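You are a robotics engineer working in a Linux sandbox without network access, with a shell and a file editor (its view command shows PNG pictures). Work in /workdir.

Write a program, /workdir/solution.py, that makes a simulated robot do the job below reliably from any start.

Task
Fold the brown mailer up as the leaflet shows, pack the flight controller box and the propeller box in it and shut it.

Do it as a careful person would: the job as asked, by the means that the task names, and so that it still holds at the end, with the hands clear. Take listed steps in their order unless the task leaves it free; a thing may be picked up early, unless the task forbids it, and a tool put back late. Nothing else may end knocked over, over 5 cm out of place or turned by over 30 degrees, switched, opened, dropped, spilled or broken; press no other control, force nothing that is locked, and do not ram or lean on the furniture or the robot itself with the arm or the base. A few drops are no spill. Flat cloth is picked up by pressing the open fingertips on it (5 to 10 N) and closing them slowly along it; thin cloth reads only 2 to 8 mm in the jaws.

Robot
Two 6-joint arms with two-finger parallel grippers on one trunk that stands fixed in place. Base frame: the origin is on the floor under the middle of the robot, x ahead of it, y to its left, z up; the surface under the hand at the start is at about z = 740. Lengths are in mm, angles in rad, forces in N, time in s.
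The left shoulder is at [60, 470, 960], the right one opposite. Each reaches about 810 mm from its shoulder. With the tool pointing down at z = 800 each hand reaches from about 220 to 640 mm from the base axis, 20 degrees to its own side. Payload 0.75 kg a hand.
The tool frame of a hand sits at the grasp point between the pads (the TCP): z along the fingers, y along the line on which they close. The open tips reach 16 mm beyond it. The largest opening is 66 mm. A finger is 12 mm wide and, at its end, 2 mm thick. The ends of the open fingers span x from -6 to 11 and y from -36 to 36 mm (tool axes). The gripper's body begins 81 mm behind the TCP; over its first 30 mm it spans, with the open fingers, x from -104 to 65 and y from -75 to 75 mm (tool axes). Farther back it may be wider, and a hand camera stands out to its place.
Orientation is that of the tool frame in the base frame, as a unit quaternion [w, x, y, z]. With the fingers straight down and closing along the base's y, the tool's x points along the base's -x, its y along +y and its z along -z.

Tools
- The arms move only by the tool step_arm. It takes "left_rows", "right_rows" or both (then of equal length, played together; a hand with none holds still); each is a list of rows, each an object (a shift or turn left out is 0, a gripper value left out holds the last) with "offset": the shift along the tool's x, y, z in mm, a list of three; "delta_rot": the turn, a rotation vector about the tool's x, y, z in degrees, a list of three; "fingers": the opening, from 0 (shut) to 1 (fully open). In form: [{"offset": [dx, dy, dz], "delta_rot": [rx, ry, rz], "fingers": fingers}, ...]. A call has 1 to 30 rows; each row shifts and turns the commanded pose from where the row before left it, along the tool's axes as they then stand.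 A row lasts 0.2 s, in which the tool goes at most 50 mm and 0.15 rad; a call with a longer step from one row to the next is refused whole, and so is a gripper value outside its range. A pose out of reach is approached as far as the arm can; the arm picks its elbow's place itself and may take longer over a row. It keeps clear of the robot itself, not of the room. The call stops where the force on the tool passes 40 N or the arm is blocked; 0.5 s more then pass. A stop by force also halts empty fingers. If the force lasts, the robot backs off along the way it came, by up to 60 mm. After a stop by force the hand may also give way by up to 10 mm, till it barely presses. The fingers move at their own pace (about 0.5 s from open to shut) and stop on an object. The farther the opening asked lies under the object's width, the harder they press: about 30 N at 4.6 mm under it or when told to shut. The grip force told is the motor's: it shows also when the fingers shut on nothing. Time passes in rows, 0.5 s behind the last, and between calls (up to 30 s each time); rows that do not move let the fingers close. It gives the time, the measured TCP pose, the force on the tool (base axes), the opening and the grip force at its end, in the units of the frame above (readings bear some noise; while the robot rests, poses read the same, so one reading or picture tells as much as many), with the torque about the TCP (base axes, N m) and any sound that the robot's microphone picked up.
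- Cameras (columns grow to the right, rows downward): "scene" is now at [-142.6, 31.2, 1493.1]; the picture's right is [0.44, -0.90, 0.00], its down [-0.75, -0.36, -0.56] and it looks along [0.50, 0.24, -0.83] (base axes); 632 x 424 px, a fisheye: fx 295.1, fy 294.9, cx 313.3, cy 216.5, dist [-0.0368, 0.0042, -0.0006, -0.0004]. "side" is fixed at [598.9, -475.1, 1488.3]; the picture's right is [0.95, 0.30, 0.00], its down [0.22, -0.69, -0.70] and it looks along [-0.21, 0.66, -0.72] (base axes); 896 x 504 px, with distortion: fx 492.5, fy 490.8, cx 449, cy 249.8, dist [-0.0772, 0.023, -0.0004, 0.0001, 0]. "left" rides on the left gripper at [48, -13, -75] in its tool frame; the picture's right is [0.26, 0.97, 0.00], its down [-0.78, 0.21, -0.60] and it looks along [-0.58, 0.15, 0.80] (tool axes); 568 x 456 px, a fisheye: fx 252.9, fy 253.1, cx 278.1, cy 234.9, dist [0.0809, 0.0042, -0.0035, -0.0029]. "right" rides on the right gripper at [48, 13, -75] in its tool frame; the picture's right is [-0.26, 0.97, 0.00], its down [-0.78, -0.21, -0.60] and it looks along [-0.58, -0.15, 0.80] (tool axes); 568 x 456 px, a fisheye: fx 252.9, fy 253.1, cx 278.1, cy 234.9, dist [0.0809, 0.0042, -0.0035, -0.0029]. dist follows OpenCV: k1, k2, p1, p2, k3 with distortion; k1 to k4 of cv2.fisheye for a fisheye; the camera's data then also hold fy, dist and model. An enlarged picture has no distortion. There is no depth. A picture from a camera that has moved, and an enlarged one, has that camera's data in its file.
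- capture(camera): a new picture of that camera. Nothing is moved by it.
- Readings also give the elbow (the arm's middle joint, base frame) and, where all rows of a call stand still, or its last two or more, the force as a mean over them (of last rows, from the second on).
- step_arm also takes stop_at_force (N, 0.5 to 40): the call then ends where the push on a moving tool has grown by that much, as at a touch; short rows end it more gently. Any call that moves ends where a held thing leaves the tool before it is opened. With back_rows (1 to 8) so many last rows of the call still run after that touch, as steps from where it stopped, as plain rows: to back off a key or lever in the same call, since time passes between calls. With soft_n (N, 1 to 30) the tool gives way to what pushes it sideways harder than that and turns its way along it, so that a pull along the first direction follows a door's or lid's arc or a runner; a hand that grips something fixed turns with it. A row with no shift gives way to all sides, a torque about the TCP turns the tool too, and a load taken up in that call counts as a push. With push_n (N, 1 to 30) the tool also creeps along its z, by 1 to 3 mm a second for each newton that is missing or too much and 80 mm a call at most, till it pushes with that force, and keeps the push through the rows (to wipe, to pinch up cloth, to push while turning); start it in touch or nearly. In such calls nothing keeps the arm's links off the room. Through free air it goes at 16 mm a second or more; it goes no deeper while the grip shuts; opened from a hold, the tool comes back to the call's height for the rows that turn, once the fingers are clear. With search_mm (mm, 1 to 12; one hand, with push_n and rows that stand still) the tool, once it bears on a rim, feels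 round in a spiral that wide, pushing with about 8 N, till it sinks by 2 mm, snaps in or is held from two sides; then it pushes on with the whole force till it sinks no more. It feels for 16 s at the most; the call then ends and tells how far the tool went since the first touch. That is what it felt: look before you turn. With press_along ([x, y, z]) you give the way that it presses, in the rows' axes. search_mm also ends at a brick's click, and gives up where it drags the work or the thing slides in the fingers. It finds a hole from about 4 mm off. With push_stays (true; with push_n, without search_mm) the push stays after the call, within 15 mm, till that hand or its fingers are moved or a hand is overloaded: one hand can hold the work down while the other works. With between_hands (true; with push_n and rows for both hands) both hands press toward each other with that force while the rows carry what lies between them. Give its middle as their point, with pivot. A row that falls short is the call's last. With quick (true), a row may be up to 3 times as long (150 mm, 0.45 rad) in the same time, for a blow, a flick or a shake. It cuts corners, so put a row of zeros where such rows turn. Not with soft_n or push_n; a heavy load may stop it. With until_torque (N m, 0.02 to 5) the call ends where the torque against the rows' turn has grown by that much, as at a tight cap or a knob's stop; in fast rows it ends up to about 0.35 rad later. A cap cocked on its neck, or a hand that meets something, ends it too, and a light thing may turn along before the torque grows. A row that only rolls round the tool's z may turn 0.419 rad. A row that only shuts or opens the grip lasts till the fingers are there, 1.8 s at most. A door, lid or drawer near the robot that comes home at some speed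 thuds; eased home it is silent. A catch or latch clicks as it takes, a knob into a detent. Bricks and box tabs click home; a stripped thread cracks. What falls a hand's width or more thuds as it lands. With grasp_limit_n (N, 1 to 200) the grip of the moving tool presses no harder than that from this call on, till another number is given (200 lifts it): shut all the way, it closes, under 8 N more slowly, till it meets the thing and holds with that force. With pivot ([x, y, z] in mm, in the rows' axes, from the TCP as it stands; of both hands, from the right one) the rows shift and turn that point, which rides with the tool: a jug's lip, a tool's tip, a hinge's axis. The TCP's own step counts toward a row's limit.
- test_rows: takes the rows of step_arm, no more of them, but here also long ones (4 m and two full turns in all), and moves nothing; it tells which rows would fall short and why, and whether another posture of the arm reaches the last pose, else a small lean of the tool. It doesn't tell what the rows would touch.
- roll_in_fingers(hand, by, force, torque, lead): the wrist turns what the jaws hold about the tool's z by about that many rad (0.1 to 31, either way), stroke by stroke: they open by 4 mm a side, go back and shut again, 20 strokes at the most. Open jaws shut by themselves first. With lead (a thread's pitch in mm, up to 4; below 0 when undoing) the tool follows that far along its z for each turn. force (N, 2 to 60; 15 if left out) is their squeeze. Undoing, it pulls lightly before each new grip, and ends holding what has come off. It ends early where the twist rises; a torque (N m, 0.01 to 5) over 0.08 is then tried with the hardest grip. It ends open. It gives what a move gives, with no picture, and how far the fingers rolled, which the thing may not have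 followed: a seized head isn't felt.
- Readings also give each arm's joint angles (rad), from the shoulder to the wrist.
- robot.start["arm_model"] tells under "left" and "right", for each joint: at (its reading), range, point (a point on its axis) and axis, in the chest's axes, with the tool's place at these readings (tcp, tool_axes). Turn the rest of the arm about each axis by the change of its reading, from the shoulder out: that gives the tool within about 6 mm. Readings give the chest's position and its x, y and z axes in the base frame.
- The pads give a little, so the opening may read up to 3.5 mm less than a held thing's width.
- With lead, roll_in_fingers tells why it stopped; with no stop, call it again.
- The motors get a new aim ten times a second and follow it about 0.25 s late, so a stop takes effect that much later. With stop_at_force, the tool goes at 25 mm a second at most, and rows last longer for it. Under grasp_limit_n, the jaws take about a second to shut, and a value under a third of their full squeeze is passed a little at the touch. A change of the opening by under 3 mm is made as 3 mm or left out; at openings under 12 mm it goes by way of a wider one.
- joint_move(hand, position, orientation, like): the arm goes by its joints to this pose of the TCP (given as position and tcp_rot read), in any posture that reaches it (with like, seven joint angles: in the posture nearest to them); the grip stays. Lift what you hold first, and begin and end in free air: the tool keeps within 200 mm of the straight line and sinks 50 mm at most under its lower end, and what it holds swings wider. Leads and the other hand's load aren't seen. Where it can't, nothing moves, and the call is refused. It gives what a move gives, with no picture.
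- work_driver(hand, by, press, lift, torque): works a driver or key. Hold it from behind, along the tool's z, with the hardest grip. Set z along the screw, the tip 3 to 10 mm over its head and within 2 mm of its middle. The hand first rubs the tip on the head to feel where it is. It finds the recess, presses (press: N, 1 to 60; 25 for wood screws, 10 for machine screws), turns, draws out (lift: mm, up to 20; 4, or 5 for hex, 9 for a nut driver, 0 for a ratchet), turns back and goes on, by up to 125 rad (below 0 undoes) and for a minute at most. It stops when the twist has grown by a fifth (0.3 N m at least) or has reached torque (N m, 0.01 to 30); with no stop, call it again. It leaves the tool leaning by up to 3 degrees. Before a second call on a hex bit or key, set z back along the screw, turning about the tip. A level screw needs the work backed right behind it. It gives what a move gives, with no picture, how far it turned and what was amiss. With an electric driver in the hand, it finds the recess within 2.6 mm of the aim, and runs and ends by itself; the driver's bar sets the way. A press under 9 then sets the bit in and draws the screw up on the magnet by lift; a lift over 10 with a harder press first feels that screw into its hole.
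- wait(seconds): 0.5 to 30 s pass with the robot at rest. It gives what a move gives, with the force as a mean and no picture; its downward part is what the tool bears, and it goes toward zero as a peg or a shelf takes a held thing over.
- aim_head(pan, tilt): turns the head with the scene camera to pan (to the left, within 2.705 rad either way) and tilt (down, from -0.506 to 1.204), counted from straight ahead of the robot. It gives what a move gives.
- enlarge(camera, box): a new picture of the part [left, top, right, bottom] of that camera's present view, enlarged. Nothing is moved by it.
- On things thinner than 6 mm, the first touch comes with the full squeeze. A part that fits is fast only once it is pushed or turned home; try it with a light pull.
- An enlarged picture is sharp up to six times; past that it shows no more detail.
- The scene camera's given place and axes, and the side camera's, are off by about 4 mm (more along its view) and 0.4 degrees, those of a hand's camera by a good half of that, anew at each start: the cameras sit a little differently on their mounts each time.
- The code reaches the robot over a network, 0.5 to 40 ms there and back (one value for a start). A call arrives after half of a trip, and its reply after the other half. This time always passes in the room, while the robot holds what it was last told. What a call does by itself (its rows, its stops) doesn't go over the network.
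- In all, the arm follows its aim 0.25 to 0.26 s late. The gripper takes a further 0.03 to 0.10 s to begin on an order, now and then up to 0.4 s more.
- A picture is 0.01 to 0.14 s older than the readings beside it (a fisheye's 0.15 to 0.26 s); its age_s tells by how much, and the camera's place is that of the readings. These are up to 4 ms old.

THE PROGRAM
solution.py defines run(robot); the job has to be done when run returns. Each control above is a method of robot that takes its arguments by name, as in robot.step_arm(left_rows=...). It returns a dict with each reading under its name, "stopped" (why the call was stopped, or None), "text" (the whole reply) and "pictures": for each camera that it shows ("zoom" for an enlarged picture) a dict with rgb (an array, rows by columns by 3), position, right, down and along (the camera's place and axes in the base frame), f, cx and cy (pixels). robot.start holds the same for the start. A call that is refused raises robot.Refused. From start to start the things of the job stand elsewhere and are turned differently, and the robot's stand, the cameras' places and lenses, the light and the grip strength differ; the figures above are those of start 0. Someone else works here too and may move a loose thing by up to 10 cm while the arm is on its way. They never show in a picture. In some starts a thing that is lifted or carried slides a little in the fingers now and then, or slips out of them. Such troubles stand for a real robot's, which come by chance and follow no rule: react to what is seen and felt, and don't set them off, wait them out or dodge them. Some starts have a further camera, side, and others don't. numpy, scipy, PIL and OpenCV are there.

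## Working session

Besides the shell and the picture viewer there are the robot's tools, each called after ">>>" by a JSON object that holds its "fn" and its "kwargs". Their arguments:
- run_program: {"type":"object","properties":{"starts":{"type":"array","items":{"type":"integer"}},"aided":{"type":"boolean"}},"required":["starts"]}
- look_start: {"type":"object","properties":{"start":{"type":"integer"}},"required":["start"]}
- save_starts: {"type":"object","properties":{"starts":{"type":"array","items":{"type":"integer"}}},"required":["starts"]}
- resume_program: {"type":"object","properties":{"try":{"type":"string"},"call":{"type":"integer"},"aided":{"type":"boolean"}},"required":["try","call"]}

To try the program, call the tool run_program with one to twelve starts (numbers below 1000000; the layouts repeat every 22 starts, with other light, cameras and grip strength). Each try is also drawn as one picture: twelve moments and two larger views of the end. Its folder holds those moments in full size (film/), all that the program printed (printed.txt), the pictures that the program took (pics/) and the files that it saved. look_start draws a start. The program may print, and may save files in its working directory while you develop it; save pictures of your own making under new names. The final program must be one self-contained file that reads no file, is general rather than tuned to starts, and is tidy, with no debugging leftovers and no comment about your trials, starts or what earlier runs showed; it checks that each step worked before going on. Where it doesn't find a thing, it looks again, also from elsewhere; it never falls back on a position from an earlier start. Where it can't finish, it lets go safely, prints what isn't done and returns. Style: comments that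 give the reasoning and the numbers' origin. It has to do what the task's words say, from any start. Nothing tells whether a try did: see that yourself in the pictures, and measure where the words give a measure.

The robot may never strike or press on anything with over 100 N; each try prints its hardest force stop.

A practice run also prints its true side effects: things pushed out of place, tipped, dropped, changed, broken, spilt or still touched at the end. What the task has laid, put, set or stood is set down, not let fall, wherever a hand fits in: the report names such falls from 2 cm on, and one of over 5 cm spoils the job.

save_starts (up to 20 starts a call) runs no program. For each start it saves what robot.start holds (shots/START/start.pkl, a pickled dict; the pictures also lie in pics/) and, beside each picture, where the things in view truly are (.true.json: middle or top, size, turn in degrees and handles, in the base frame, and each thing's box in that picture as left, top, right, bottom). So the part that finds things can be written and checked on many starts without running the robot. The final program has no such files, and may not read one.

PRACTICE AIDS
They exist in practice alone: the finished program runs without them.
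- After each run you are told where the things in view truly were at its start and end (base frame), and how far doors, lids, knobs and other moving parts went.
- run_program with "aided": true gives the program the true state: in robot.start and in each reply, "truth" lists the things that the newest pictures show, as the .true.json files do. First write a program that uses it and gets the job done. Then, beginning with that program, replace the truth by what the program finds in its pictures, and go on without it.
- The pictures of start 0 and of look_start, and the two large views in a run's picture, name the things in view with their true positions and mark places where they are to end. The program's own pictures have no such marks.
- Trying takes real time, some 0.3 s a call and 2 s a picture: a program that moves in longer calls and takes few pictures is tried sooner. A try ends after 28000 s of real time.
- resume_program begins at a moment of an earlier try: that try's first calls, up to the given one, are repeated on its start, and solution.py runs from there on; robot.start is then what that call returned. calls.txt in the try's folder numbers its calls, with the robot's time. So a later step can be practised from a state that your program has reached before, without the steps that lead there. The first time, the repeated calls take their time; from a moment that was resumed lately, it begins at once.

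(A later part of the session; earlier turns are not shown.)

```bash
cd /workdir; cat src/f_pack.py src/g_lid.py
```

```text
GRIP_HEIGHT = 6.0                           # fingertips above a box's underside
LOW, HIGH = 38, 88                          # fingertips while a box passes over the table, and over the tray's wall
PACKING_LEAN = 14                           # toward the front, which keeps the hand's camera off the lid
# The hand as blocks (corner, opposite corner) in tool axes from the fingertips: rail, motor and two cameras.
BULK = np.array([[(-24, -76, -115), (14, 76, -90)], [(-42, -30, -230), (30, 30, -115)],
                 [(-118, -21, -156), (-40, 21, -112)], [(36, -27, -112), (65, 27, -85)]], float)
TRUNK_X = 200                               # the robot keeps a low hand at least this far ahead of its middle


class Packer(Folder):
    """Moves the two boxes: out of the blank's way at first, and into the tray later."""

    def __init__(self, hands, eyes):
        super().__init__(hands, eyes)
        # Parked (x, y, heading), a box is clear of the blank at HOME and of the hands that fold it. The
        # berths in the tray leave room for a finger between the boxes and for the wings beside them.
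        self.boxes = {self.right: Box("flight controller box", 68, 52, 2, (567, -125, 0), (28, 2)),
                      self.left: Box("propeller box", 92, 40, 1, (400, 505, 56), (33, 3))}

    def in_tray(self, place):
        return self.mailer.angles["left outer"] > 45 and np.all(np.abs(self.mailer.local(place)[:2]) < (SIDE_X, WALL_Y))

    def holds(self, arm):
        """The pads give, so the opening reads a little less than the box's width."""
        return abs(self.hands.gap(arm) - self.boxes[arm].size[1] + 1) < 3.5 and self.hands.grip(arm) > 4

    def glance(self, arm, place, reach):
        """Look for this hand's box near a place with the hand's own camera."""
        self.hands.wait(0.6)
        view = self.eyes.hand_view(arm)
        keep(view.picture["rgb"])
        return self.boxes[arm].find(view, place, (reach, reach))

    def seek(self, arm):
        """Find this hand's box: with the head camera on its half of the table, else with the hand's."""
        box, middle = self.boxes[arm], HOME.origin + vec(70, -220 * arm.side, 0)
        self.go_away(*self.arms)
        if box.find(self.eyes.head_view(middle, 340), middle, (220, 310)):
            return
        for place, below in (((170, -40, 190), (20, 0, 0)), ((250, 100, 150), (250, 130, 0)), ((380, 0, 150), (380, 20, 0))):
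            self.go(arm, [self.at(arm, place, (-60, PACKING_LEAN, 120), OPEN, frame=HOME)], free=True)
            if self.glance(arm, self.at(arm, below, (0, 0, 0), frame=HOME).place, 170):
                return self.go_away(arm)
        raise Trouble(f"the {box.name} is not seen")

    def room_for(self, arm, place, axes, gap):
        """Whether the hand can come straight down on this place without touching the card or the robot."""
        card = np.vstack([RIMS[name][0] @ rotation.T + shift for name, (rotation, shift) in self.mailer.panel_frames().items()])
        card = card[card[:, 2] > TABLE + 8]
        fingers = [[(-7 - d / 2.7, -gap / 2 - 3 - d / 2.4, -d), (6 + d / 3.7, gap / 2 + 3 + d / 2.4, 10 - d)] for d in range(10, 70, 10)]
        blocks = np.vstack([BULK + np.array([[-4], [4]]), fingers])
        for height in range(0, 120, 10):
            seen = ((card - place - height * Z) @ axes)[:, None]
            if arm.joints_for(place + height * Z, axes, 0.05) is None or np.any(np.all((seen > blocks[:, 0]) & (seen < blocks[:, 1]), axis=2)):
                return False
        return place[0] + np.minimum(BULK[:, 0] * axes[0], BULK[:, 1] * axes[0]).sum(axis=1).min() > TRUNK_X - 15

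    def pick(self, arm, leans):
        """Take the box by its long sides. The hand leans along it, so that the pads lie flat. Returns the lean."""
        box = self.boxes[arm]
        inside = self.in_tray(box.place)
        gap = box.size[1] + 12 if inside else OPEN

        def pose(height, gap=gap):
            return Pose(vec(*box.place[:2], TABLE + CARD * inside + height), attitude(end + 180, lean, end), gap)

        for _ in range(4):                  # until the box lies still under the hand
            ways = [(lean, end) for lean in leans for end in box.heading + vec(0, 180)
                    if self.room_for(arm, box.place + GRIP_HEIGHT * Z, attitude(end + 180, lean, end), gap)]
            if not ways:
                raise Snag(f"there is no room to grasp the {box.name}")
            lean, end = max(ways, key=lambda way: (way[0] == ways[0][0], cos(way[1] - box.parking[2])))
            place = box.place
            if inside:
                self.come(arm, (-90, PACKING_LEAN, 90), gap, (170, -15, 115))
            self.go(arm, [pose(115), pose(80)], free=True)
            if not self.glance(arm, place, 40):
                self.draw_back()
                self.seek(arm)
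            elif np.linalg.norm(box.place - place) < 12 and abs(sin(box.heading - end)) < 0.2:
                end += wrap(2 * (box.heading - end)) / 2
                break
        else:
            raise Snag(f"the {box.name} is not where it was seen")
        self.go(arm, [pose(80), pose(28)], 16, free=True)
        self.hands.move({arm: [pose(GRIP_HEIGHT)]}, 7)
        trace("pick", self.hands.where(arm)[0] - box.place, lean, end)
        if self.hands.where(arm)[0][2] > pose(GRIP_HEIGHT + 7).place[2]:
            raise Snag(f"a finger has come down on top of the {box.name}")
        self.hands.move({arm: [pose(GRIP_HEIGHT, 0)] * 6}, grasp_limit_n=20)
        self.carry(arm, [pose(HIGH if inside else LOW, 0)], 10)
        return lean

    def carry(self, arm, path, step):
        if self.holds(arm):
            self.hands.move({arm: path}, step, trim=[arm], again=0)
        trace("carry", self.hands.gap(arm), self.hands.grip(arm))
        if not self.holds(arm):
            raise Snag(f"the {self.boxes[arm].name} is not in the fingers")

    def set_down(self, arm, place, axes):
        """Lower the box until it bears on this place, let go of it and lift the hand."""
        gap = self.boxes[arm].size[1] + 8
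        self.carry(arm, [Pose(place + (GRIP_HEIGHT + 18) * Z, axes, 0)], 10)
        self.go(arm, [Pose(place + GRIP_HEIGHT * Z, axes, 0, -2 * Z)], 4)
        trace("down", self.hands.where(arm)[0] - place, self.hands.gap(arm))
        if self.hands.where(arm)[0][2] > place[2] + GRIP_HEIGHT + 12:
            raise Snag(f"the {self.boxes[arm].name} does not go down")
        self.hands.move({arm: [Pose(place + GRIP_HEIGHT * Z, axes, gap)] * 4}, grasp_limit_n=200)
        self.go(arm, [Pose(place + height * Z, axes, gap) for height in (30, 85)], 10, free=True)

    def take_to_parking(self, arm, lean):
        x, y, heading = self.boxes[arm].parking
        card = np.vstack(list(self.mailer.corners().values()))
        spots = [vec(x, y - arm.side * out, TABLE) for out in range(0, 30, 5)]
        place = next((spot for spot in spots if np.linalg.norm(card - spot, axis=1).min() > 50), spots[-1])
        axes = attitude(heading + 180, abs(lean), heading + 180 * (lean < 0))
        if self.tip(arm)[2] > LOW + 20:
            self.carry(arm, [self.at(arm, spot, self.stance_now(arm)) for spot in ((170, -10, HIGH), (235, 0, LOW))], 16)
        if self.mailer.angles["back"] > 20 and self.tip(arm)[0] < 230:      # round the standing lid's wing
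            self.carry(arm, [self.at(arm, (240, self.tip(arm)[1], LOW), self.stance_now(arm))], 16)
        self.carry(arm, [Pose(place + LOW * Z, axes, 0)], 20)
        self.set_down(arm, place, axes)

    def parked(self, arm):
        box = self.boxes[arm]
        return np.linalg.norm(box.place[:2] - box.parking[:2]) < 30 and abs(sin(box.heading - box.parking[2])) < 0.3

    def stowed(self, arm):
        """Whether the box lies in the tray where it is clear of the wing and the flap."""
        box, turned = self.boxes[arm], self.boxes[arm].heading - self.mailer.heading - 90
        x, y, _ = self.mailer.local(box.place) * vec(arm.side, 1, 1)
        return abs(x - box.berth[0]) < 12 and abs(sin(turned)) < 0.22 and -52 < y - box.size[0] / 2 < 59 - box.size[0]

    def take_to_tray(self, arm):
        box, stance = self.boxes[arm], (-90, PACKING_LEAN, 90)
        x, y = box.berth
        if self.tip(arm)[2] < LOW + 20:
            self.carry(arm, [self.at(arm, place, stance) for place in (
                (240, max(40, self.tip(arm)[1] - 80), LOW), (235, 30, LOW), (170, -10, LOW + 10), (155, -10, HIGH))], 20)
        self.carry(arm, [self.at(arm, place, stance) for place in ((x, -8, HIGH), (x, y, HIGH))], 20)
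        # The box may have slid along between the fingers, and the long one has only 7 mm to spare at each end.
        self.hands.wait(0.6)
        middle = self.hands.where(arm)[0] - GRIP_HEIGHT * Z
        share, place, _ = box.match(self.eyes.hand_view(arm), middle, vec(16, 16), 1, self.mailer.heading + vec(-90, 90))
        trace("in hand", share, self.mailer.axes.T @ (place - middle))
        y -= (place - middle) @ self.mailer.axes[:, 1] * (share > 0.5)
        berth = self.at(arm, (x, y, CARD), stance)
        self.carry(arm, [self.at(arm, (x, y, HIGH), stance)], 10)
        self.set_down(arm, berth.place, berth.axes)
        seen = self.glance(arm, berth.place, 30)
        trace("in tray", self.mailer.local(box.place), box.heading - self.mailer.heading)
        self.leave(arm, (x, -10, 95), (170, -15, 100))
        return seen and self.stowed(arm)

    def move_box(self, arm, into_tray=False):
        """Bring this hand's box to its parking place, or by way of that into the tray."""
        box, lean = self.boxes[arm], PACKING_LEAN
        for attempt in range(7):
            trace("--", box.name, into_tray, attempt)
            self.seek(arm)
            if self.parked(arm) and not into_tray:
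                return
            try:
                self.look()
                if into_tray:
                    self.align(14, 6.5)
                straight = into_tray and (self.parked(arm) or self.in_tray(box.place) and attempt % 2)
                lean = self.pick(arm, (PACKING_LEAN,) if straight else (PACKING_LEAN, -14, 25, -25, 35))
                if not straight:
                    self.take_to_parking(arm, lean)
                elif self.take_to_tray(arm):
                    return
            except Snag as snag:
                print(f"moving the {box.name}: {snag}")
                trace("SNAG", snag)
                check("snag")
                if self.holds(arm):
                    here, axes = self.hands.where(arm)
                    self.carry(arm, [Pose(vec(*here[:2], TABLE + (HIGH if self.tip(arm)[0] < 150 else LOW)), axes, 0)], 10)
                    self.take_to_parking(arm, lean)
                self.draw_back()
        raise Trouble(f"the {box.name} could not be moved")

    def make_room(self):
        """The flight controller box lies where the blank has to go, the other where the left hand has to."""
        self.move_box(self.right)
        self.look()
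        self.align()
        for arm in self.arms:
            self.move_box(arm)

    def pack_both(self):
        for arm in self.boxes:
            self.move_box(arm, into_tray=True)


HINGE, LID = vec(0, WALL_Y, HEIGHT + CARD / 2), FLAP_Y - LID_Y      # the lid's crease on the tray, and its length
ALOFT = (235, 40, 200)                      # here a level hand can turn without sweeping the table
IN_TRAY, INTO_TRAY = (-84, 19, 92), ((170, -50, 100), (30, -50, 90), (30, -34, 66))


def slope(degrees):
    """The direction of a panel that is tipped forward from the upright by this angle."""
    return vec(0, -sin(degrees), cos(degrees))


class Closer(Packer):
    """Folds the lid's flap and wings and tucks them in."""

    def come_aloft(self, arm, path):
        """Raise the hand beside the mailer, turn it there and bring it in along the path."""
        self.go(arm, [self.at(arm, ALOFT, self.stance_now(arm), self.hands.gap(arm)),
                      Pose(self.at(arm, ALOFT, (0, 0, 0)).place, path[0].axes, path[0].gap), *path], 28, free=True)

    @property
    def lid(self):
        """How far the lid is tipped forward from the upright."""
        return self.mailer.angles["lid"] + self.mailer.angles["back"] - 90

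    def hold_tray(self, arm):
        """Press on the box on this side. The hand comes in along the front wall, clear of the folded flap."""
        x = self.boxes[arm].berth[0]
        self.come(arm, IN_TRAY, 0, *INTO_TRAY, (x, -8, 31))
        self.hold(arm, x, -8, IN_TRAY, newtons=15, level=CARD + 18)

    def free_tray(self, arm):
        self.leave(arm, self.tip(arm) + 2 * Z, self.tip(arm) + 10 * Z, *INTO_TRAY[::-1])

    def fold_flap(self, arm):
        """Pinch the flap from the side and twist it over. The hand points a little toward the lid, so that
        its body passes the wing, which is still flat."""
        lid, start = self.lid, self.mailer.angles["flap"]

        def pose(flap, gap=0, back=0):
            along = slope(lid + flap)
            z, y = -cos(20) * X - sin(20) * along, -slope(lid + flap + 90)
            place = HINGE + LID * slope(lid) + 42 * along + 55 * X - back * z
            return self.at(arm, place, np.array([np.cross(y, z), y, z]).T, gap)

        self.come_aloft(arm, [pose(start, 44, back) for back in (150, 50)])
        self.go(arm, [pose(start, 44)], 12, free=True)
        self.hands.move({arm: [pose(start)] * 6}, grasp_limit_n=30)
        check("pinched")
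        self.go(arm, [pose(flap) for flap in np.linspace(start, 135, 15)], 10)
        check("135")
        self.hands.wait(8)
        self.go(arm, [pose(flap) for flap in np.linspace(135, 70, 7)], 10)
        self.go(arm, [pose(70, 36)] * 4 + [pose(70, 36, back) for back in (50, 150)], 16, free=True)
        check("flap")

    def fold_wing(self, arm):
        """The front finger takes the wing round, and the other goes behind the lid, so that the two can
        squeeze the wing flat. The first push makes the lid nod by some 14 degrees."""
        lid = self.lid

        def pose(angle, radius, gap=None, load=0):
            nod = load * np.interp(angle, (-30, 10, 45, 90, 120), (0, 13, 10, 3, 0))
            up, ahead = slope(lid + nod), slope(lid + nod + 90)
            along, inward = cos(angle) * X + sin(angle) * ahead, cos(angle) * ahead - sin(angle) * X
            place = HINGE + 58 * up + WING_X * X + radius * along - 3 * inward
            axes = about(X, lid) @ attitude(np.interp(angle, (20, 110), (15, 0)), 68, 0)
            gap = max(30, radius * sin(angle) + np.interp(angle, (90, 130), (14, 6))) if gap is None else gap
            return self.at(arm, place, axes, gap, load * CREASE_MOMENT * 100 / radius * inward * (angle < 120), finger=1)

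        self.come_aloft(arm, [pose(-15, 125), pose(-32, 70), pose(-32, 46)])
        self.go(arm, [pose(angle, np.interp(angle, (95, 135), (45, 34)), load=1) for angle in range(-15, 51, 13)], 8)
        check("w50")
        self.go(arm, [pose(angle, np.interp(angle, (95, 135), (45, 34)), load=1) for angle in range(60, 141, 10)], 8)
        check("w140")
        self.hands.move({arm: [pose(155, 34, 20)] + [pose(172, 34, 0)] * 6}, 6, grasp_limit_n=12)
        check("w172")
        self.hands.wait(2)
        self.go(arm, [pose(angle, 34) for angle in (150, 150, 130, 110, 90, 70)] + [pose(35, 70), pose(15, 140)], 12, free=True)
        check("wing")

    def fold_lid_parts_on(self, arm):
        holder = self.hands.other(arm)
        self.hold_tray(holder)
        if self.mailer.angles["flap"] < 50:
            self.fold_flap(arm)
            self.eyes.look({"lid": -17, "flap": 65})
        if self.mailer.angles[arm.name + " wing"] < 86:
            self.fold_wing(arm)
        self.leave(arm)
        self.free_tray(holder)

    def fold_lid_parts(self):
        for arm in (self.right, self.left):
            wing = arm.name + " wing"
            self.persist(f"folding the flap and the {wing}", lambda attempt: self.fold_lid_parts_on(arm),
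                         {"lid": -15, "flap": 65, wing: 95}, lambda angles: angles["flap"] >= 50 and angles[wing] >= 86)

    def tuck(self):
        """The left hand straddles the crease between lid and flap, so that its opening sets the flap's angle,
        and carries the lid round until the flap is inside the front wall. The right hand presses it home."""
        arm, helper, start = self.left, self.right, self.lid

        def pose(lid, flap, wider=0, back=0, down=0, x=30):
            apex = lid + flap / 2 + 90
            axes = about(X, apex - 180) @ attitude(0, np.interp(lid, (-10, 55), (45, 3)), 0)
            place = HINGE + LID * slope(lid) + 33 * sin(flap / 2) * slope(apex) + x * X - back * axes[:, 2]
            return self.at(arm, place, axes, min(OPEN, 66 * cos(flap / 2) + CARD + wider), -down * slope(lid))

        def on_lid(lid, lift=0, push=0, x=55):
            place = HINGE + 75 * slope(lid) - (CARD / 2 + lift) * slope(lid + 90) + x * X
            return self.at(helper, place, (12, 50, 0), 0, push * slope(lid + 90))

        flap = self.mailer.angles["flap"]
        self.come(helper, (12, 50, 0), 0)
        if start < 62:
            self.come_aloft(arm, [pose(start, flap, 20, 35, x=x) for x in (130, 30)])
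            self.go(arm, [pose(start, flap, 20)], 12, free=True)
            check("over")
            self.go(arm, [pose(start, a) for a in np.linspace(flap, 115, 6)] + [pose(start, 115, down=2)], 5)
            self.go(arm, [pose(a, 115, down=np.interp(a, (10, 40), (3, 0))) for a in np.linspace(start, max(start, 45), 10)], 7)
            check("45")
            self.go(arm, [pose(a, 118) for a in np.linspace(max(start, 45), 72, 6)], 5)
            check("70")
        lid = max(start, 68)
        self.go(helper, [on_lid(lid, 45, x=120), on_lid(lid, 16)], 16, free=True)
        self.go(helper, [on_lid(max(start, 70), push=3)], 4)
        if start < 62:
            self.go(arm, [pose(72, 118, 12)] * 4 + [pose(72, 118, 12, back) for back in (20, 50, 130)], 10, free=True)
            self.leave(arm)
        check("opened")
        self.go(helper, [on_lid(80, push=4), on_lid(90, push=8)], 4)
        self.hands.wait(10)                 # the crease settles
        self.go(helper, [on_lid(90, lift) for lift in (0, 10, 60)], 8, free=True)
        self.leave(helper)
        self.hands.wait(5)                  # a lid that the flap does not hold would rise in this time

    def shut(self):
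        self.persist("shutting the lid", lambda attempt: self.tuck(), {"lid": 90, "flap": 88}, lambda angles: self.lid > 85)
        self.go_away(*self.arms)
        check("end")
```

```bash
cd /workdir; cat dev/b.sh dev/l.sh dev/r.sh dev/lib2.py dev/feas.py dev/sub.py; ls runs | tail -20
```

```text
#!/bin/bash
# dev build: b.sh 'body of run'
cd /workdir; (cat src/[a-y]_*.py dev/h.py; echo; cat ${2:-/dev/null}; echo "WORKER = [c for c in list(globals().values()) if isinstance(c, type) and issubclass(c, Worker)][-1]"; echo "def run(robot):"; echo "    $1") > solution.py; python3 -m py_compile solution.py && date
#!/bin/bash
# l.sh RUN [from-pattern] : logs of all starts of a run
for d in /workdir/runs/$1_*; do echo "--- $(basename $d)"; sed -n "/${2:-.}/,\$p" $d/log.txt | grep -v '^  File\|^    \|^Traceback\|^$\|^lag' | cut -c1-${3:-250}; done; date
#!/bin/bash
# r.sh run cols scale [first count] : montage of check pictures + log
cd /workdir/runs/$1*; f=$(ls chk*.png 2>/dev/null| tail -n +${4:-1} | head -${5:-99}); [ -n "$f" ] && python3 - $2 $3 $f <<'P'
import sys;sys.path.insert(0,'/workdir/dev')
from mont import mont
mont(sys.argv[3:],int(sys.argv[1]),'/workdir/view/a.png',float(sys.argv[2]),labels=[' ']*99)
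P
[ -z "$4" ] && cat log.txt; date
LAG=A([4.5,13,9,5,3,5])/1000
SAG=A([0,7,-4,0,4.5,0])/1000
class Bot2(Bot):
    """with friction feed-forward; s.want is the wanted pose, s.cmd the commanded one"""
    def __init__(s,robot,watch=600):
        Bot.__init__(s,robot,watch=watch)
        s.rec=[];s.want=dict(s.cmd);s.q={h:joints(s.last,h) for h in HANDS};s.play={h:np.zeros(6) for h in HANDS}
    def sync(s,h):
        s.cmd[h]=s.want[h]=s.meas(h);s.q[h]=joints(s.last,h);s.play[h]*=0
    def go(s,left=None,right=None,speed=30,wspeed=7,quiet=False,ff=1,free=(),**kw):
        paths={h:w for h,w in zip(HANDS,(left,right)) if w}
        rows={h:[] for h in paths}
        for k in range(max(len(w) for w in paths.values())):
            seg={};n=1
            for h,w in paths.items():
                wp=w[min(k,len(w)-1)];P,R=s.W(wp[0],wp[1]);P0,R0=s.want[h]
                rv=Rot.from_matrix(R0.T@R).as_rotvec()
                n=max(n,np.ceil(np.linalg.norm(P-P0)/speed-1e-6),np.ceil(np.degrees(np.linalg.norm(rv))/wspeed-1e-6))
                seg[h]=(P0,R0,P,rv,wp[2] if len(wp)>2 else None);s.want[h]=(P,R)
            n=int(n)
            for h,(P0,R0,P,rv,f) in seg.items():
                for i in range(1,n+1):
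                    Rn=R0@Rot.from_rotvec(rv*i/n).as_matrix();Pn=P0+(P-P0)*i/n
                    q=ik(h,Pn,Rn,s.q[h])
                    if not reach_ok(q,0.02): raise RuntimeError(f'{h} out of reach {s.L(Pn)} {q}')
                    s.play[h]=np.clip(s.play[h]+(q-s.q[h])/0.002,-1,1);s.q[h]=q
                    d=fk(h,q,True)[2]@(ff*LAG*s.play[h]-SAG)
                    Pn=Pn+d[:3];Rn=Rot.from_rotvec(d[3:]).as_matrix()@Rn
                    Pk,Rk=s.cmd[h]
                    row={'offset':(Rk.T@(Pn-16*Rn[:,2]-Pk+16*Rk[:,2])).tolist(),'delta_rot':np.degrees(Rot.from_matrix(Rk.T@Rn).as_rotvec()).tolist()}
                    if f is not None: row['fingers']=float(f)
                    rows[h].append(row);s.cmd[h]=(Pn,Rn)
        n=len(next(iter(rows.values())))
        for i in range(0,n,30):
            s.last=s.r.step_arm(**{h+'_rows':rows[h][i:i+30] for h in rows},**kw)
            extra=[l for l in s.last['text'].split('\n') if not l.startswith(('time_s','left_','right_','stops so far','stopped in','chest','head pan','left joints','right joints'))]
            if s.last['stopped'] or extra: print('   !!',s.last['stopped'],extra)
            if s.last['stopped'] and 'commanded pose is now the measured' in s.last['stopped']:
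                for h in paths: s.sync(h)
                break
        s.rec.append(dict(cmd=dict(s.cmd),r={k:v for k,v in s.last.items() if k not in ('truth','text','pictures')},moved=list(paths)));pickle.dump(s.rec,open('rec.pkl','wb'))
        if not quiet:
            for h in paths: s.show(h)
        for h in free: s.trim(h)
        return s.last
    def trim(s,h):
        """in free air the hand is where it is wanted but for the unknown offset of the command: take that offset up"""
        P,R=s.meas(h);P0,R0=s.want[h];Q=R@R0.T
        s.cmd[h]=(P+Q@(s.cmd[h][0]-P0),Q@s.cmd[h][1]);s.want[h]=(P,R);s.q[h]=ik(h,P,R,s.q[h])
    def show(s,h):
        P,R=s.meas(h);C,RC=s.want[h]
        print(f"  t{s.last['time_s']:.0f} {h[0]} at",s.L(P),'err',s.M[1].T@(P-C),'F',s.M[1].T@A(s.last[h+'_contact_force']),'gap',s.last[h+'_finger_gap'])
    def jump(s,h,p,R):
        Bot.jump(s,h,p,R);s.want[h]=s.cmd[h];s.q[h]=joints(s.last,h);s.play[h]*=0
    def fix(s,h,tag=''):
        """true minus read fingertip place, from the hand camera's view of the flat blank"""
        pic=s.cap(h);res=fit_flat(pic,s.M)
        if res is None: print('fix none');return np.zeros(3)
        (t,R),e,n=res;Q=s.M[1]@R.T;Pm,Rm=s.meas(h);d=s.M[1].T@(Q@(Pm-t)+s.M[0]-Pm)
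        print('  fix',tag,h[0],d,np.degrees(s.M[1].T@Rot.from_matrix(Q).as_rotvec()),f'e{e:.2f} n{n} age',pic['age_s']);return d
"""reach margins of every step as the mailer's pose varies"""
from ts import S,np,types
import sys,pickle,traceback
S.trace=S.check=S.keep=lambda *a,**k:None;S.D=types.SimpleNamespace(stage=lambda n:0)
st=pickle.load(open('/workdir/shots/0/start.pkl','rb'))
class H(S.Hands):
    def __init__(s):
        s.reading=st;s.clicks=0;s.left,s.right=S.Arm('left',st),S.Arm('right',st);s.rec=[];s.now={};s.g={}
    def where(s,a): return s.now[a]
    def gap(s,a): return s.g.get(a,66)
    def grip(s,a): return 10
    def wait(s,t): pass
    def move(s,paths,*a,**k):
        fr=[f for f in traceback.extract_stack()[:-1] if '/src/' in f.filename]
        tag=' '.join(f'{f.name}:{f.lineno}' for f in fr if f.name not in('go','<lambda>','persist'))
        for arm,path in paths.items():
            for p in path:
                if 'go_away' not in tag: s.rec.append((arm,p.place,p.axes,tag))
                s.now[arm]=(p.place,p.axes);q=arm.solve(p.place,p.axes)
                if q is not None: arm.q=q
                if p.gap is not None: s.g[arm]=p.gap
        s.clicks+=2
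def record(step,ang,pose=(372,84,-90)):
    h=H();E=types.SimpleNamespace(mailer=S.Mailer(*pose,ang),hand_view=lambda a:None)
    def look(ex=None,view=None): E.mailer.angles|=ex or {}
    E.look=look;F=[c for c in S.__dict__.values() if isinstance(c,type) and issubclass(c,S.Worker)][-1](h,E);F.go_away(*F.arms)
    step(F);m=S.Mailer(*pose)
    return [(a,m.local(p),m.axes.T@r,t) for a,p,r,t in h.rec]
def margins(rec,pose):
    m=S.Mailer(*pose);best={'joint':(9,''),'body':(999,''),'reach':(999,'')}
    for a,p,r,t in rec:
        p,r=m.origin+m.axes@p,m.axes@r;w=p-S.HAND*r[:,2];q=a.solve(p,r)
        reach=np.linalg.norm(S.UPPER_ARM)+300-np.linalg.norm(w-a.shoulder)
        if q is None: j=(-1,a.name[0]+' far')
        else:
            d=np.minimum(q-S.JOINT_RANGE[:,0],S.JOINT_RANGE[:,1]-q);j=(d.min(),f'{a.name[0]}{d.argmin()}')
        low=p[0]+np.minimum(S.BULK[:,0]*r[0],S.BULK[:,1]*r[0]).sum(axis=1).min()
        b=min(w[0]-212+max(0,w[2]-950),low-190+max(0,p[2]-800))
        for k,v in(('joint',(j[0],j[1]+' '+t)),('body',(b,a.name[0]+' '+t))):
            if v[0]<best[k][0]: best[k]=v
    return best
walls={'back':85,'front':88,'lid':-25,'left wing':18}
ears=walls|{f'{s} {e} ear':92 for s in('left','right') for e in('front','back')}
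def tray(lid,**k): return ears|{f'{s} {p}':a for s in('left','right') for p,a in(('outer',90),('top',80),('inner',100))}|{'back':90,'lid':lid}|k
STEPS={'back':(lambda F:F.raise_wall('back'),{}),'front':(lambda F:F.raise_wall('front'),{'back':85,'lid':-25}),
 'earsL':(lambda F:F.fold_ears_on(F.left),walls),'earsR':(lambda F:F.fold_ears_on(F.right),walls|{'front':74,'back':70}),
 'rollL':(lambda F:F.roll_side(F.left,0),ears),'rollR':(lambda F:F.roll_side(F.right,0),ears)}
for lid in(-32,-15):
    STEPS[f'lidR{lid}']=(lambda F:(F.hold_tray(F.left),F.fold_flap(F.right),F.fold_wing(F.right),F.leave(F.right),F.free_tray(F.left)),tray(lid))
    STEPS[f'lidL{lid}']=(lambda F:F.fold_lid_parts_on(F.left),tray(lid,flap=70))
    STEPS[f'tuck{lid}']=(lambda F:F.tuck(),tray(lid,flap=70))
if __name__=='__main__':
  for name in sys.argv[1:] or STEPS:
    rec=record(*STEPS[name]);rec=[r for i,r in enumerate(rec) if i==0 or np.abs(r[1]-rec[i-1][1]).max()+100*np.abs(r[2]-rec[i-1][2]).max()>.5]
    print('==',name,len(rec));seen={}
    for x in(355,372,385):
        print(f'x{x}',end=' ')
        for y in(70,84,100):
            for h in(-96,-90,-84):
                b=margins(rec,(x,y,h));print(f'{b["joint"][0]*100:3.0f}/{b["body"][0]:3.0f}',end=' ')
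                if b['joint'][0]<.04: seen[b['joint'][1]]=seen.get(b['joint'][1],0)+1
                if b['body'][0]<0: seen['B'+b['body'][1]]=seen.get('B'+b['body'][1],0)+1
            print('|',end='')
        print()
    for k,v in seen.items(): print('    ',v,k)
def sub(p,*pairs):
    p='/workdir/'+p;s=open(p).read()
    for a,b in pairs:
        assert s.count(a)==1,(p,a,s.count(a));s=s.replace(a,b)
    open(p,'w').write(s)
def between(p,a,b,new):
    p='/workdir/'+p;s=open(p).read();i=s.index(a);j=s.index(b,i) if b else len(s);open(p,'w').write(s[:i]+new+s[j:])
040_start7
041_start0
041_start22
041_start29
041_start7
042_start7
043_start7
044_start7
045_start7
046_start7
047_start7
048_start0
048_start1
048_start13
048_start16
048_start19
048_start20
048_start5
048_start7
049_start0
```

```bash
cd /workdir; cat dev/h.py; nproc; free -g
```

```text
# ---- dev harness ----
import threading, os, pickle, time, traceback, builtins
np.set_printoptions(precision=1, suppress=True, linewidth=200)
def trace(*a):
    with open('log.txt','a') as f: builtins.print(*[round(float(x),2) if isinstance(x,(float,np.floating)) else x for x in a],file=f)
SHORT={'front wall':'front','back wall':'back','outer wall':'outer','wall top':'top','inner wall':'inner','lid wing':'wing','tuck flap':'flap','lid flap':'flap'}
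def ab(n): return ''.join(w[0] for w in n.split()).upper() if ' ' in n else n
class Proxy:
    def __init__(s,r,n): s.r=r;s.n=n;s.start=r.start;s.Refused=r.Refused;s.things=[];s.t=0
    def __getattr__(s,name):
        f=getattr(s.r,name)
        def call(**k):
            s.n+=1;r=f(**k);t=r.get('truth');s.t=r.get('time_s',s.t)
            if t and r.get('pictures'): s.things=t['things'] if isinstance(t,dict) else t
            if r.get('stopped'): trace('  STOP call',s.n,r['stopped'])
            if name=='step_arm' and any(w in r.get('text','') for w in('short','reach','meet','could not')): trace('  SHORT call',s.n,[l[:300] for l in r['text'].split('\n') if any(w in l for w in('short','reach','meet','could not'))])
            if 'click' in r.get('text','') or 'thud' in r.get('text',''): trace('  SOUND call',s.n,[l for l in r['text'].split('\n') if 'click' in l or 'thud' in l])
            return r
        return call
    def truth(s):
        ang={};M=None;other={}
        for x in s.things:
            n=x['name']
            if n=='brown mailer': M=x
            elif 'now' in x and n.startswith('brown'):
                n=n[13:]
                for a,b in SHORT.items(): n=n.replace(a,b)
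                ang[n]=x['now']
            elif n.endswith(' box'): other[n]=x
        return M,ang,other
class Dev:
    def __init__(s,robot,watch,state=None):
        global check,D
        t=threading.Timer(watch,lambda:os._exit(3));t.daemon=True;t.start();D=s;s.k=0;s.t0=time.time()
        st=pickle.load(open(state,'rb')) if state else None
        s.r=Proxy(robot,st['n'] if st else 0);check=s.check;s.side='side' in robot.start.get('pictures',{}) or bool(st and st['side'])
        s.H=Hands.__new__(Hands)
        if st:
            s.H.robot,s.H.reading,s.H.clicks=s.r,st['reading'],0
            for h in('left','right'):
                a=Arm.__new__(Arm);a.__dict__.update(st[h]);setattr(s.H,h,a)
            s.E=Eyes.__new__(Eyes);s.E.__dict__.update(st['eyes']);s.E.hands,s.E.robot=s.H,s.r;s.E.mailer=Mailer(*st['mailer']);s.E.wide=View(st['wide'])
            if 'shades' not in st['eyes']:
                s.E.wide.locate(s.E.setup);w,k=(im[95:190,60:250] for im in warmth_map(s.E.wide));s.E.shades=np.percentile(w[k],[25,93]);s.E.mailer.angles=dict.fromkeys(CREASES,0.)
        else:
            s.H=Hands(s.r);s.E=Eyes(s.H)
        if st: s.E.mailer.angles={c:a if abs(a)>2.5 or c in('lid',) and st['mailer'][3]['back']>5 else 0. for c,a in s.E.mailer.angles.items()}
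        s.F=WORKER(s.H,s.E)
    def stage(s,name):
        m=s.E.mailer
        pickle.dump(dict(n=s.r.n,reading=s.H.reading,left=s.H.left.__dict__,right=s.H.right.__dict__,side=s.side,wide=s.E.wide.picture,mailer=(*m.origin[:2],m.heading,m.angles),
            eyes={k:v for k,v in s.E.__dict__.items() if k not in('hands','robot','mailer','wide')}),open(f'st_{name}.pkl','wb'))
        trace(f'== stage {name} call {s.r.n} t{s.r.t:.0f} real {time.time()-s.t0:.0f}')
    def check(s,tag,half=190,z=40,side=False):
        v=s.E.head_view(s.E.mailer.origin+s.E.mailer.axes@vec(0,20,z),half);M,ang,other=s.r.truth();ims=[v.picture['rgb']]
        if side and s.side:
            if not hasattr(s,'sv'): s.sv=s.r.capture(camera='side')['pictures']['side']
            w=View(s.sv);w.locate(np.zeros(30));p=s.E.mailer.origin+z*Z;c=w.project(p);k=half*s.sv['f']/np.linalg.norm(p-w.place)
            ims.append(s.r.enlarge(camera='side',box=[int(x) for x in np.r_[np.clip(c-k,0,[896,504]),np.clip(c+k,0,[896,504])]])['pictures']['zoom']['rgb'])
            M2,a2,o2=s.r.truth();M=M or M2;ang=a2|ang;other=o2|other
        for im in ims:
            im=cv2.resize(np.ascontiguousarray(im[...,::-1]),(420,420),interpolation=cv2.INTER_AREA);cv2.putText(im,tag,(4,16),0,.55,(0,255,255),1,cv2.LINE_AA);cv2.imwrite(f'chk{s.k:03d}.png',im);s.k+=1
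        pickle.dump(dict(pic=v.picture,setup=s.E.setup,shades=s.E.shades,est=(*s.E.mailer.origin[:2],s.E.mailer.heading,s.E.mailer.angles),M=M,ang=ang,other=other,tag=tag,reading={k:x for k,x in s.H.reading.items() if k!='truth'}),open(f'obs{s.r.n:04d}.pkl','wb'))
        s.ang=ang;s.M=M
        trace(f'[{tag}]',M and f"M{M['centre']} y{M['yaw']} t{M['tilt']}",' '.join(f'{ab(n)}={ang[n]:.0f}' for n in CREASES if abs(ang.get(n,0))>1.5 and not(n[-3:] in('ear','ter','top','ner') and abs(ang[n]-(81 if n[-1]=='p' else 99 if n[-3:]=='ner' else 90))<1.6)),s.tips())
    def told(s):
        M,ang,other=s.r.truth()
        return f"\n      true M{M['centre'][:2]} {M['yaw']} "+' '.join(f'{ab(n)}={ang[n]:.0f}' for n in CREASES if abs(ang.get(n,0))>2.5) if M else ''
    def tips(s):
        out=''
        for a in s.F.arms:
            p=s.F.tip(a);want=s.E.mailer.local(a.true_pose(a.q)[0])*vec(a.side,1,1)
            if p[0]<300: out+=f" | {a.name[0]} {p.round(0)} e{(p-want).round(0)} F{(s.E.mailer.axes.T@np.array(s.H.reading[a.name+'_contact_force'])*vec(a.side,1,1)).round(0)} g{s.H.gap(a):.0f}"
        return out.replace('.','').replace('  ',' ')
    def do(s,*steps):
        try:
            for f in steps:
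                (getattr(s.F,f) if isinstance(f,str) else f)();s.stage(f if isinstance(f,str) else f.__name__)
        except Exception:
            trace(traceback.format_exc(limit=-4));s.check('ERR')

def probe(arm,*poses):
    rows=[];p0,r0=arm.command
    for P in poses:
        q=arm.joints_for(P.place,P.axes)
        if q is None: return 'no IK'
        p,r=arm.chain(q)[:2];rows.append({'offset':(r0.T@(p-TIP*r[:,2]-p0+TIP*r0[:,2])).tolist(),'delta_rot':np.degrees(rotvec_of(r0.T@r)).tolist()});p0,r0=p,r
    return D.r.r.test_rows(**{arm.name+'_rows':rows})['text']

def angle(name):
    v=D.E.head_view(D.E.mailer.origin+D.E.mailer.axes@(PANELS[name].pivot*1.3+vec(0,PANELS[name].outline[:,1].mean(),0)),60);return D.r.truth()[1].get(name)

def keep(rgb):
    cv2.imwrite(f'chk{D.k:03d}.png',cv2.resize(np.ascontiguousarray(rgb[...,::-1]),(420,420),interpolation=cv2.INTER_AREA));D.k+=1
2
               total        used        free      shared  buff/cache   available
Mem:               3           0           3           0           0           3
Swap:              0           0           0
```

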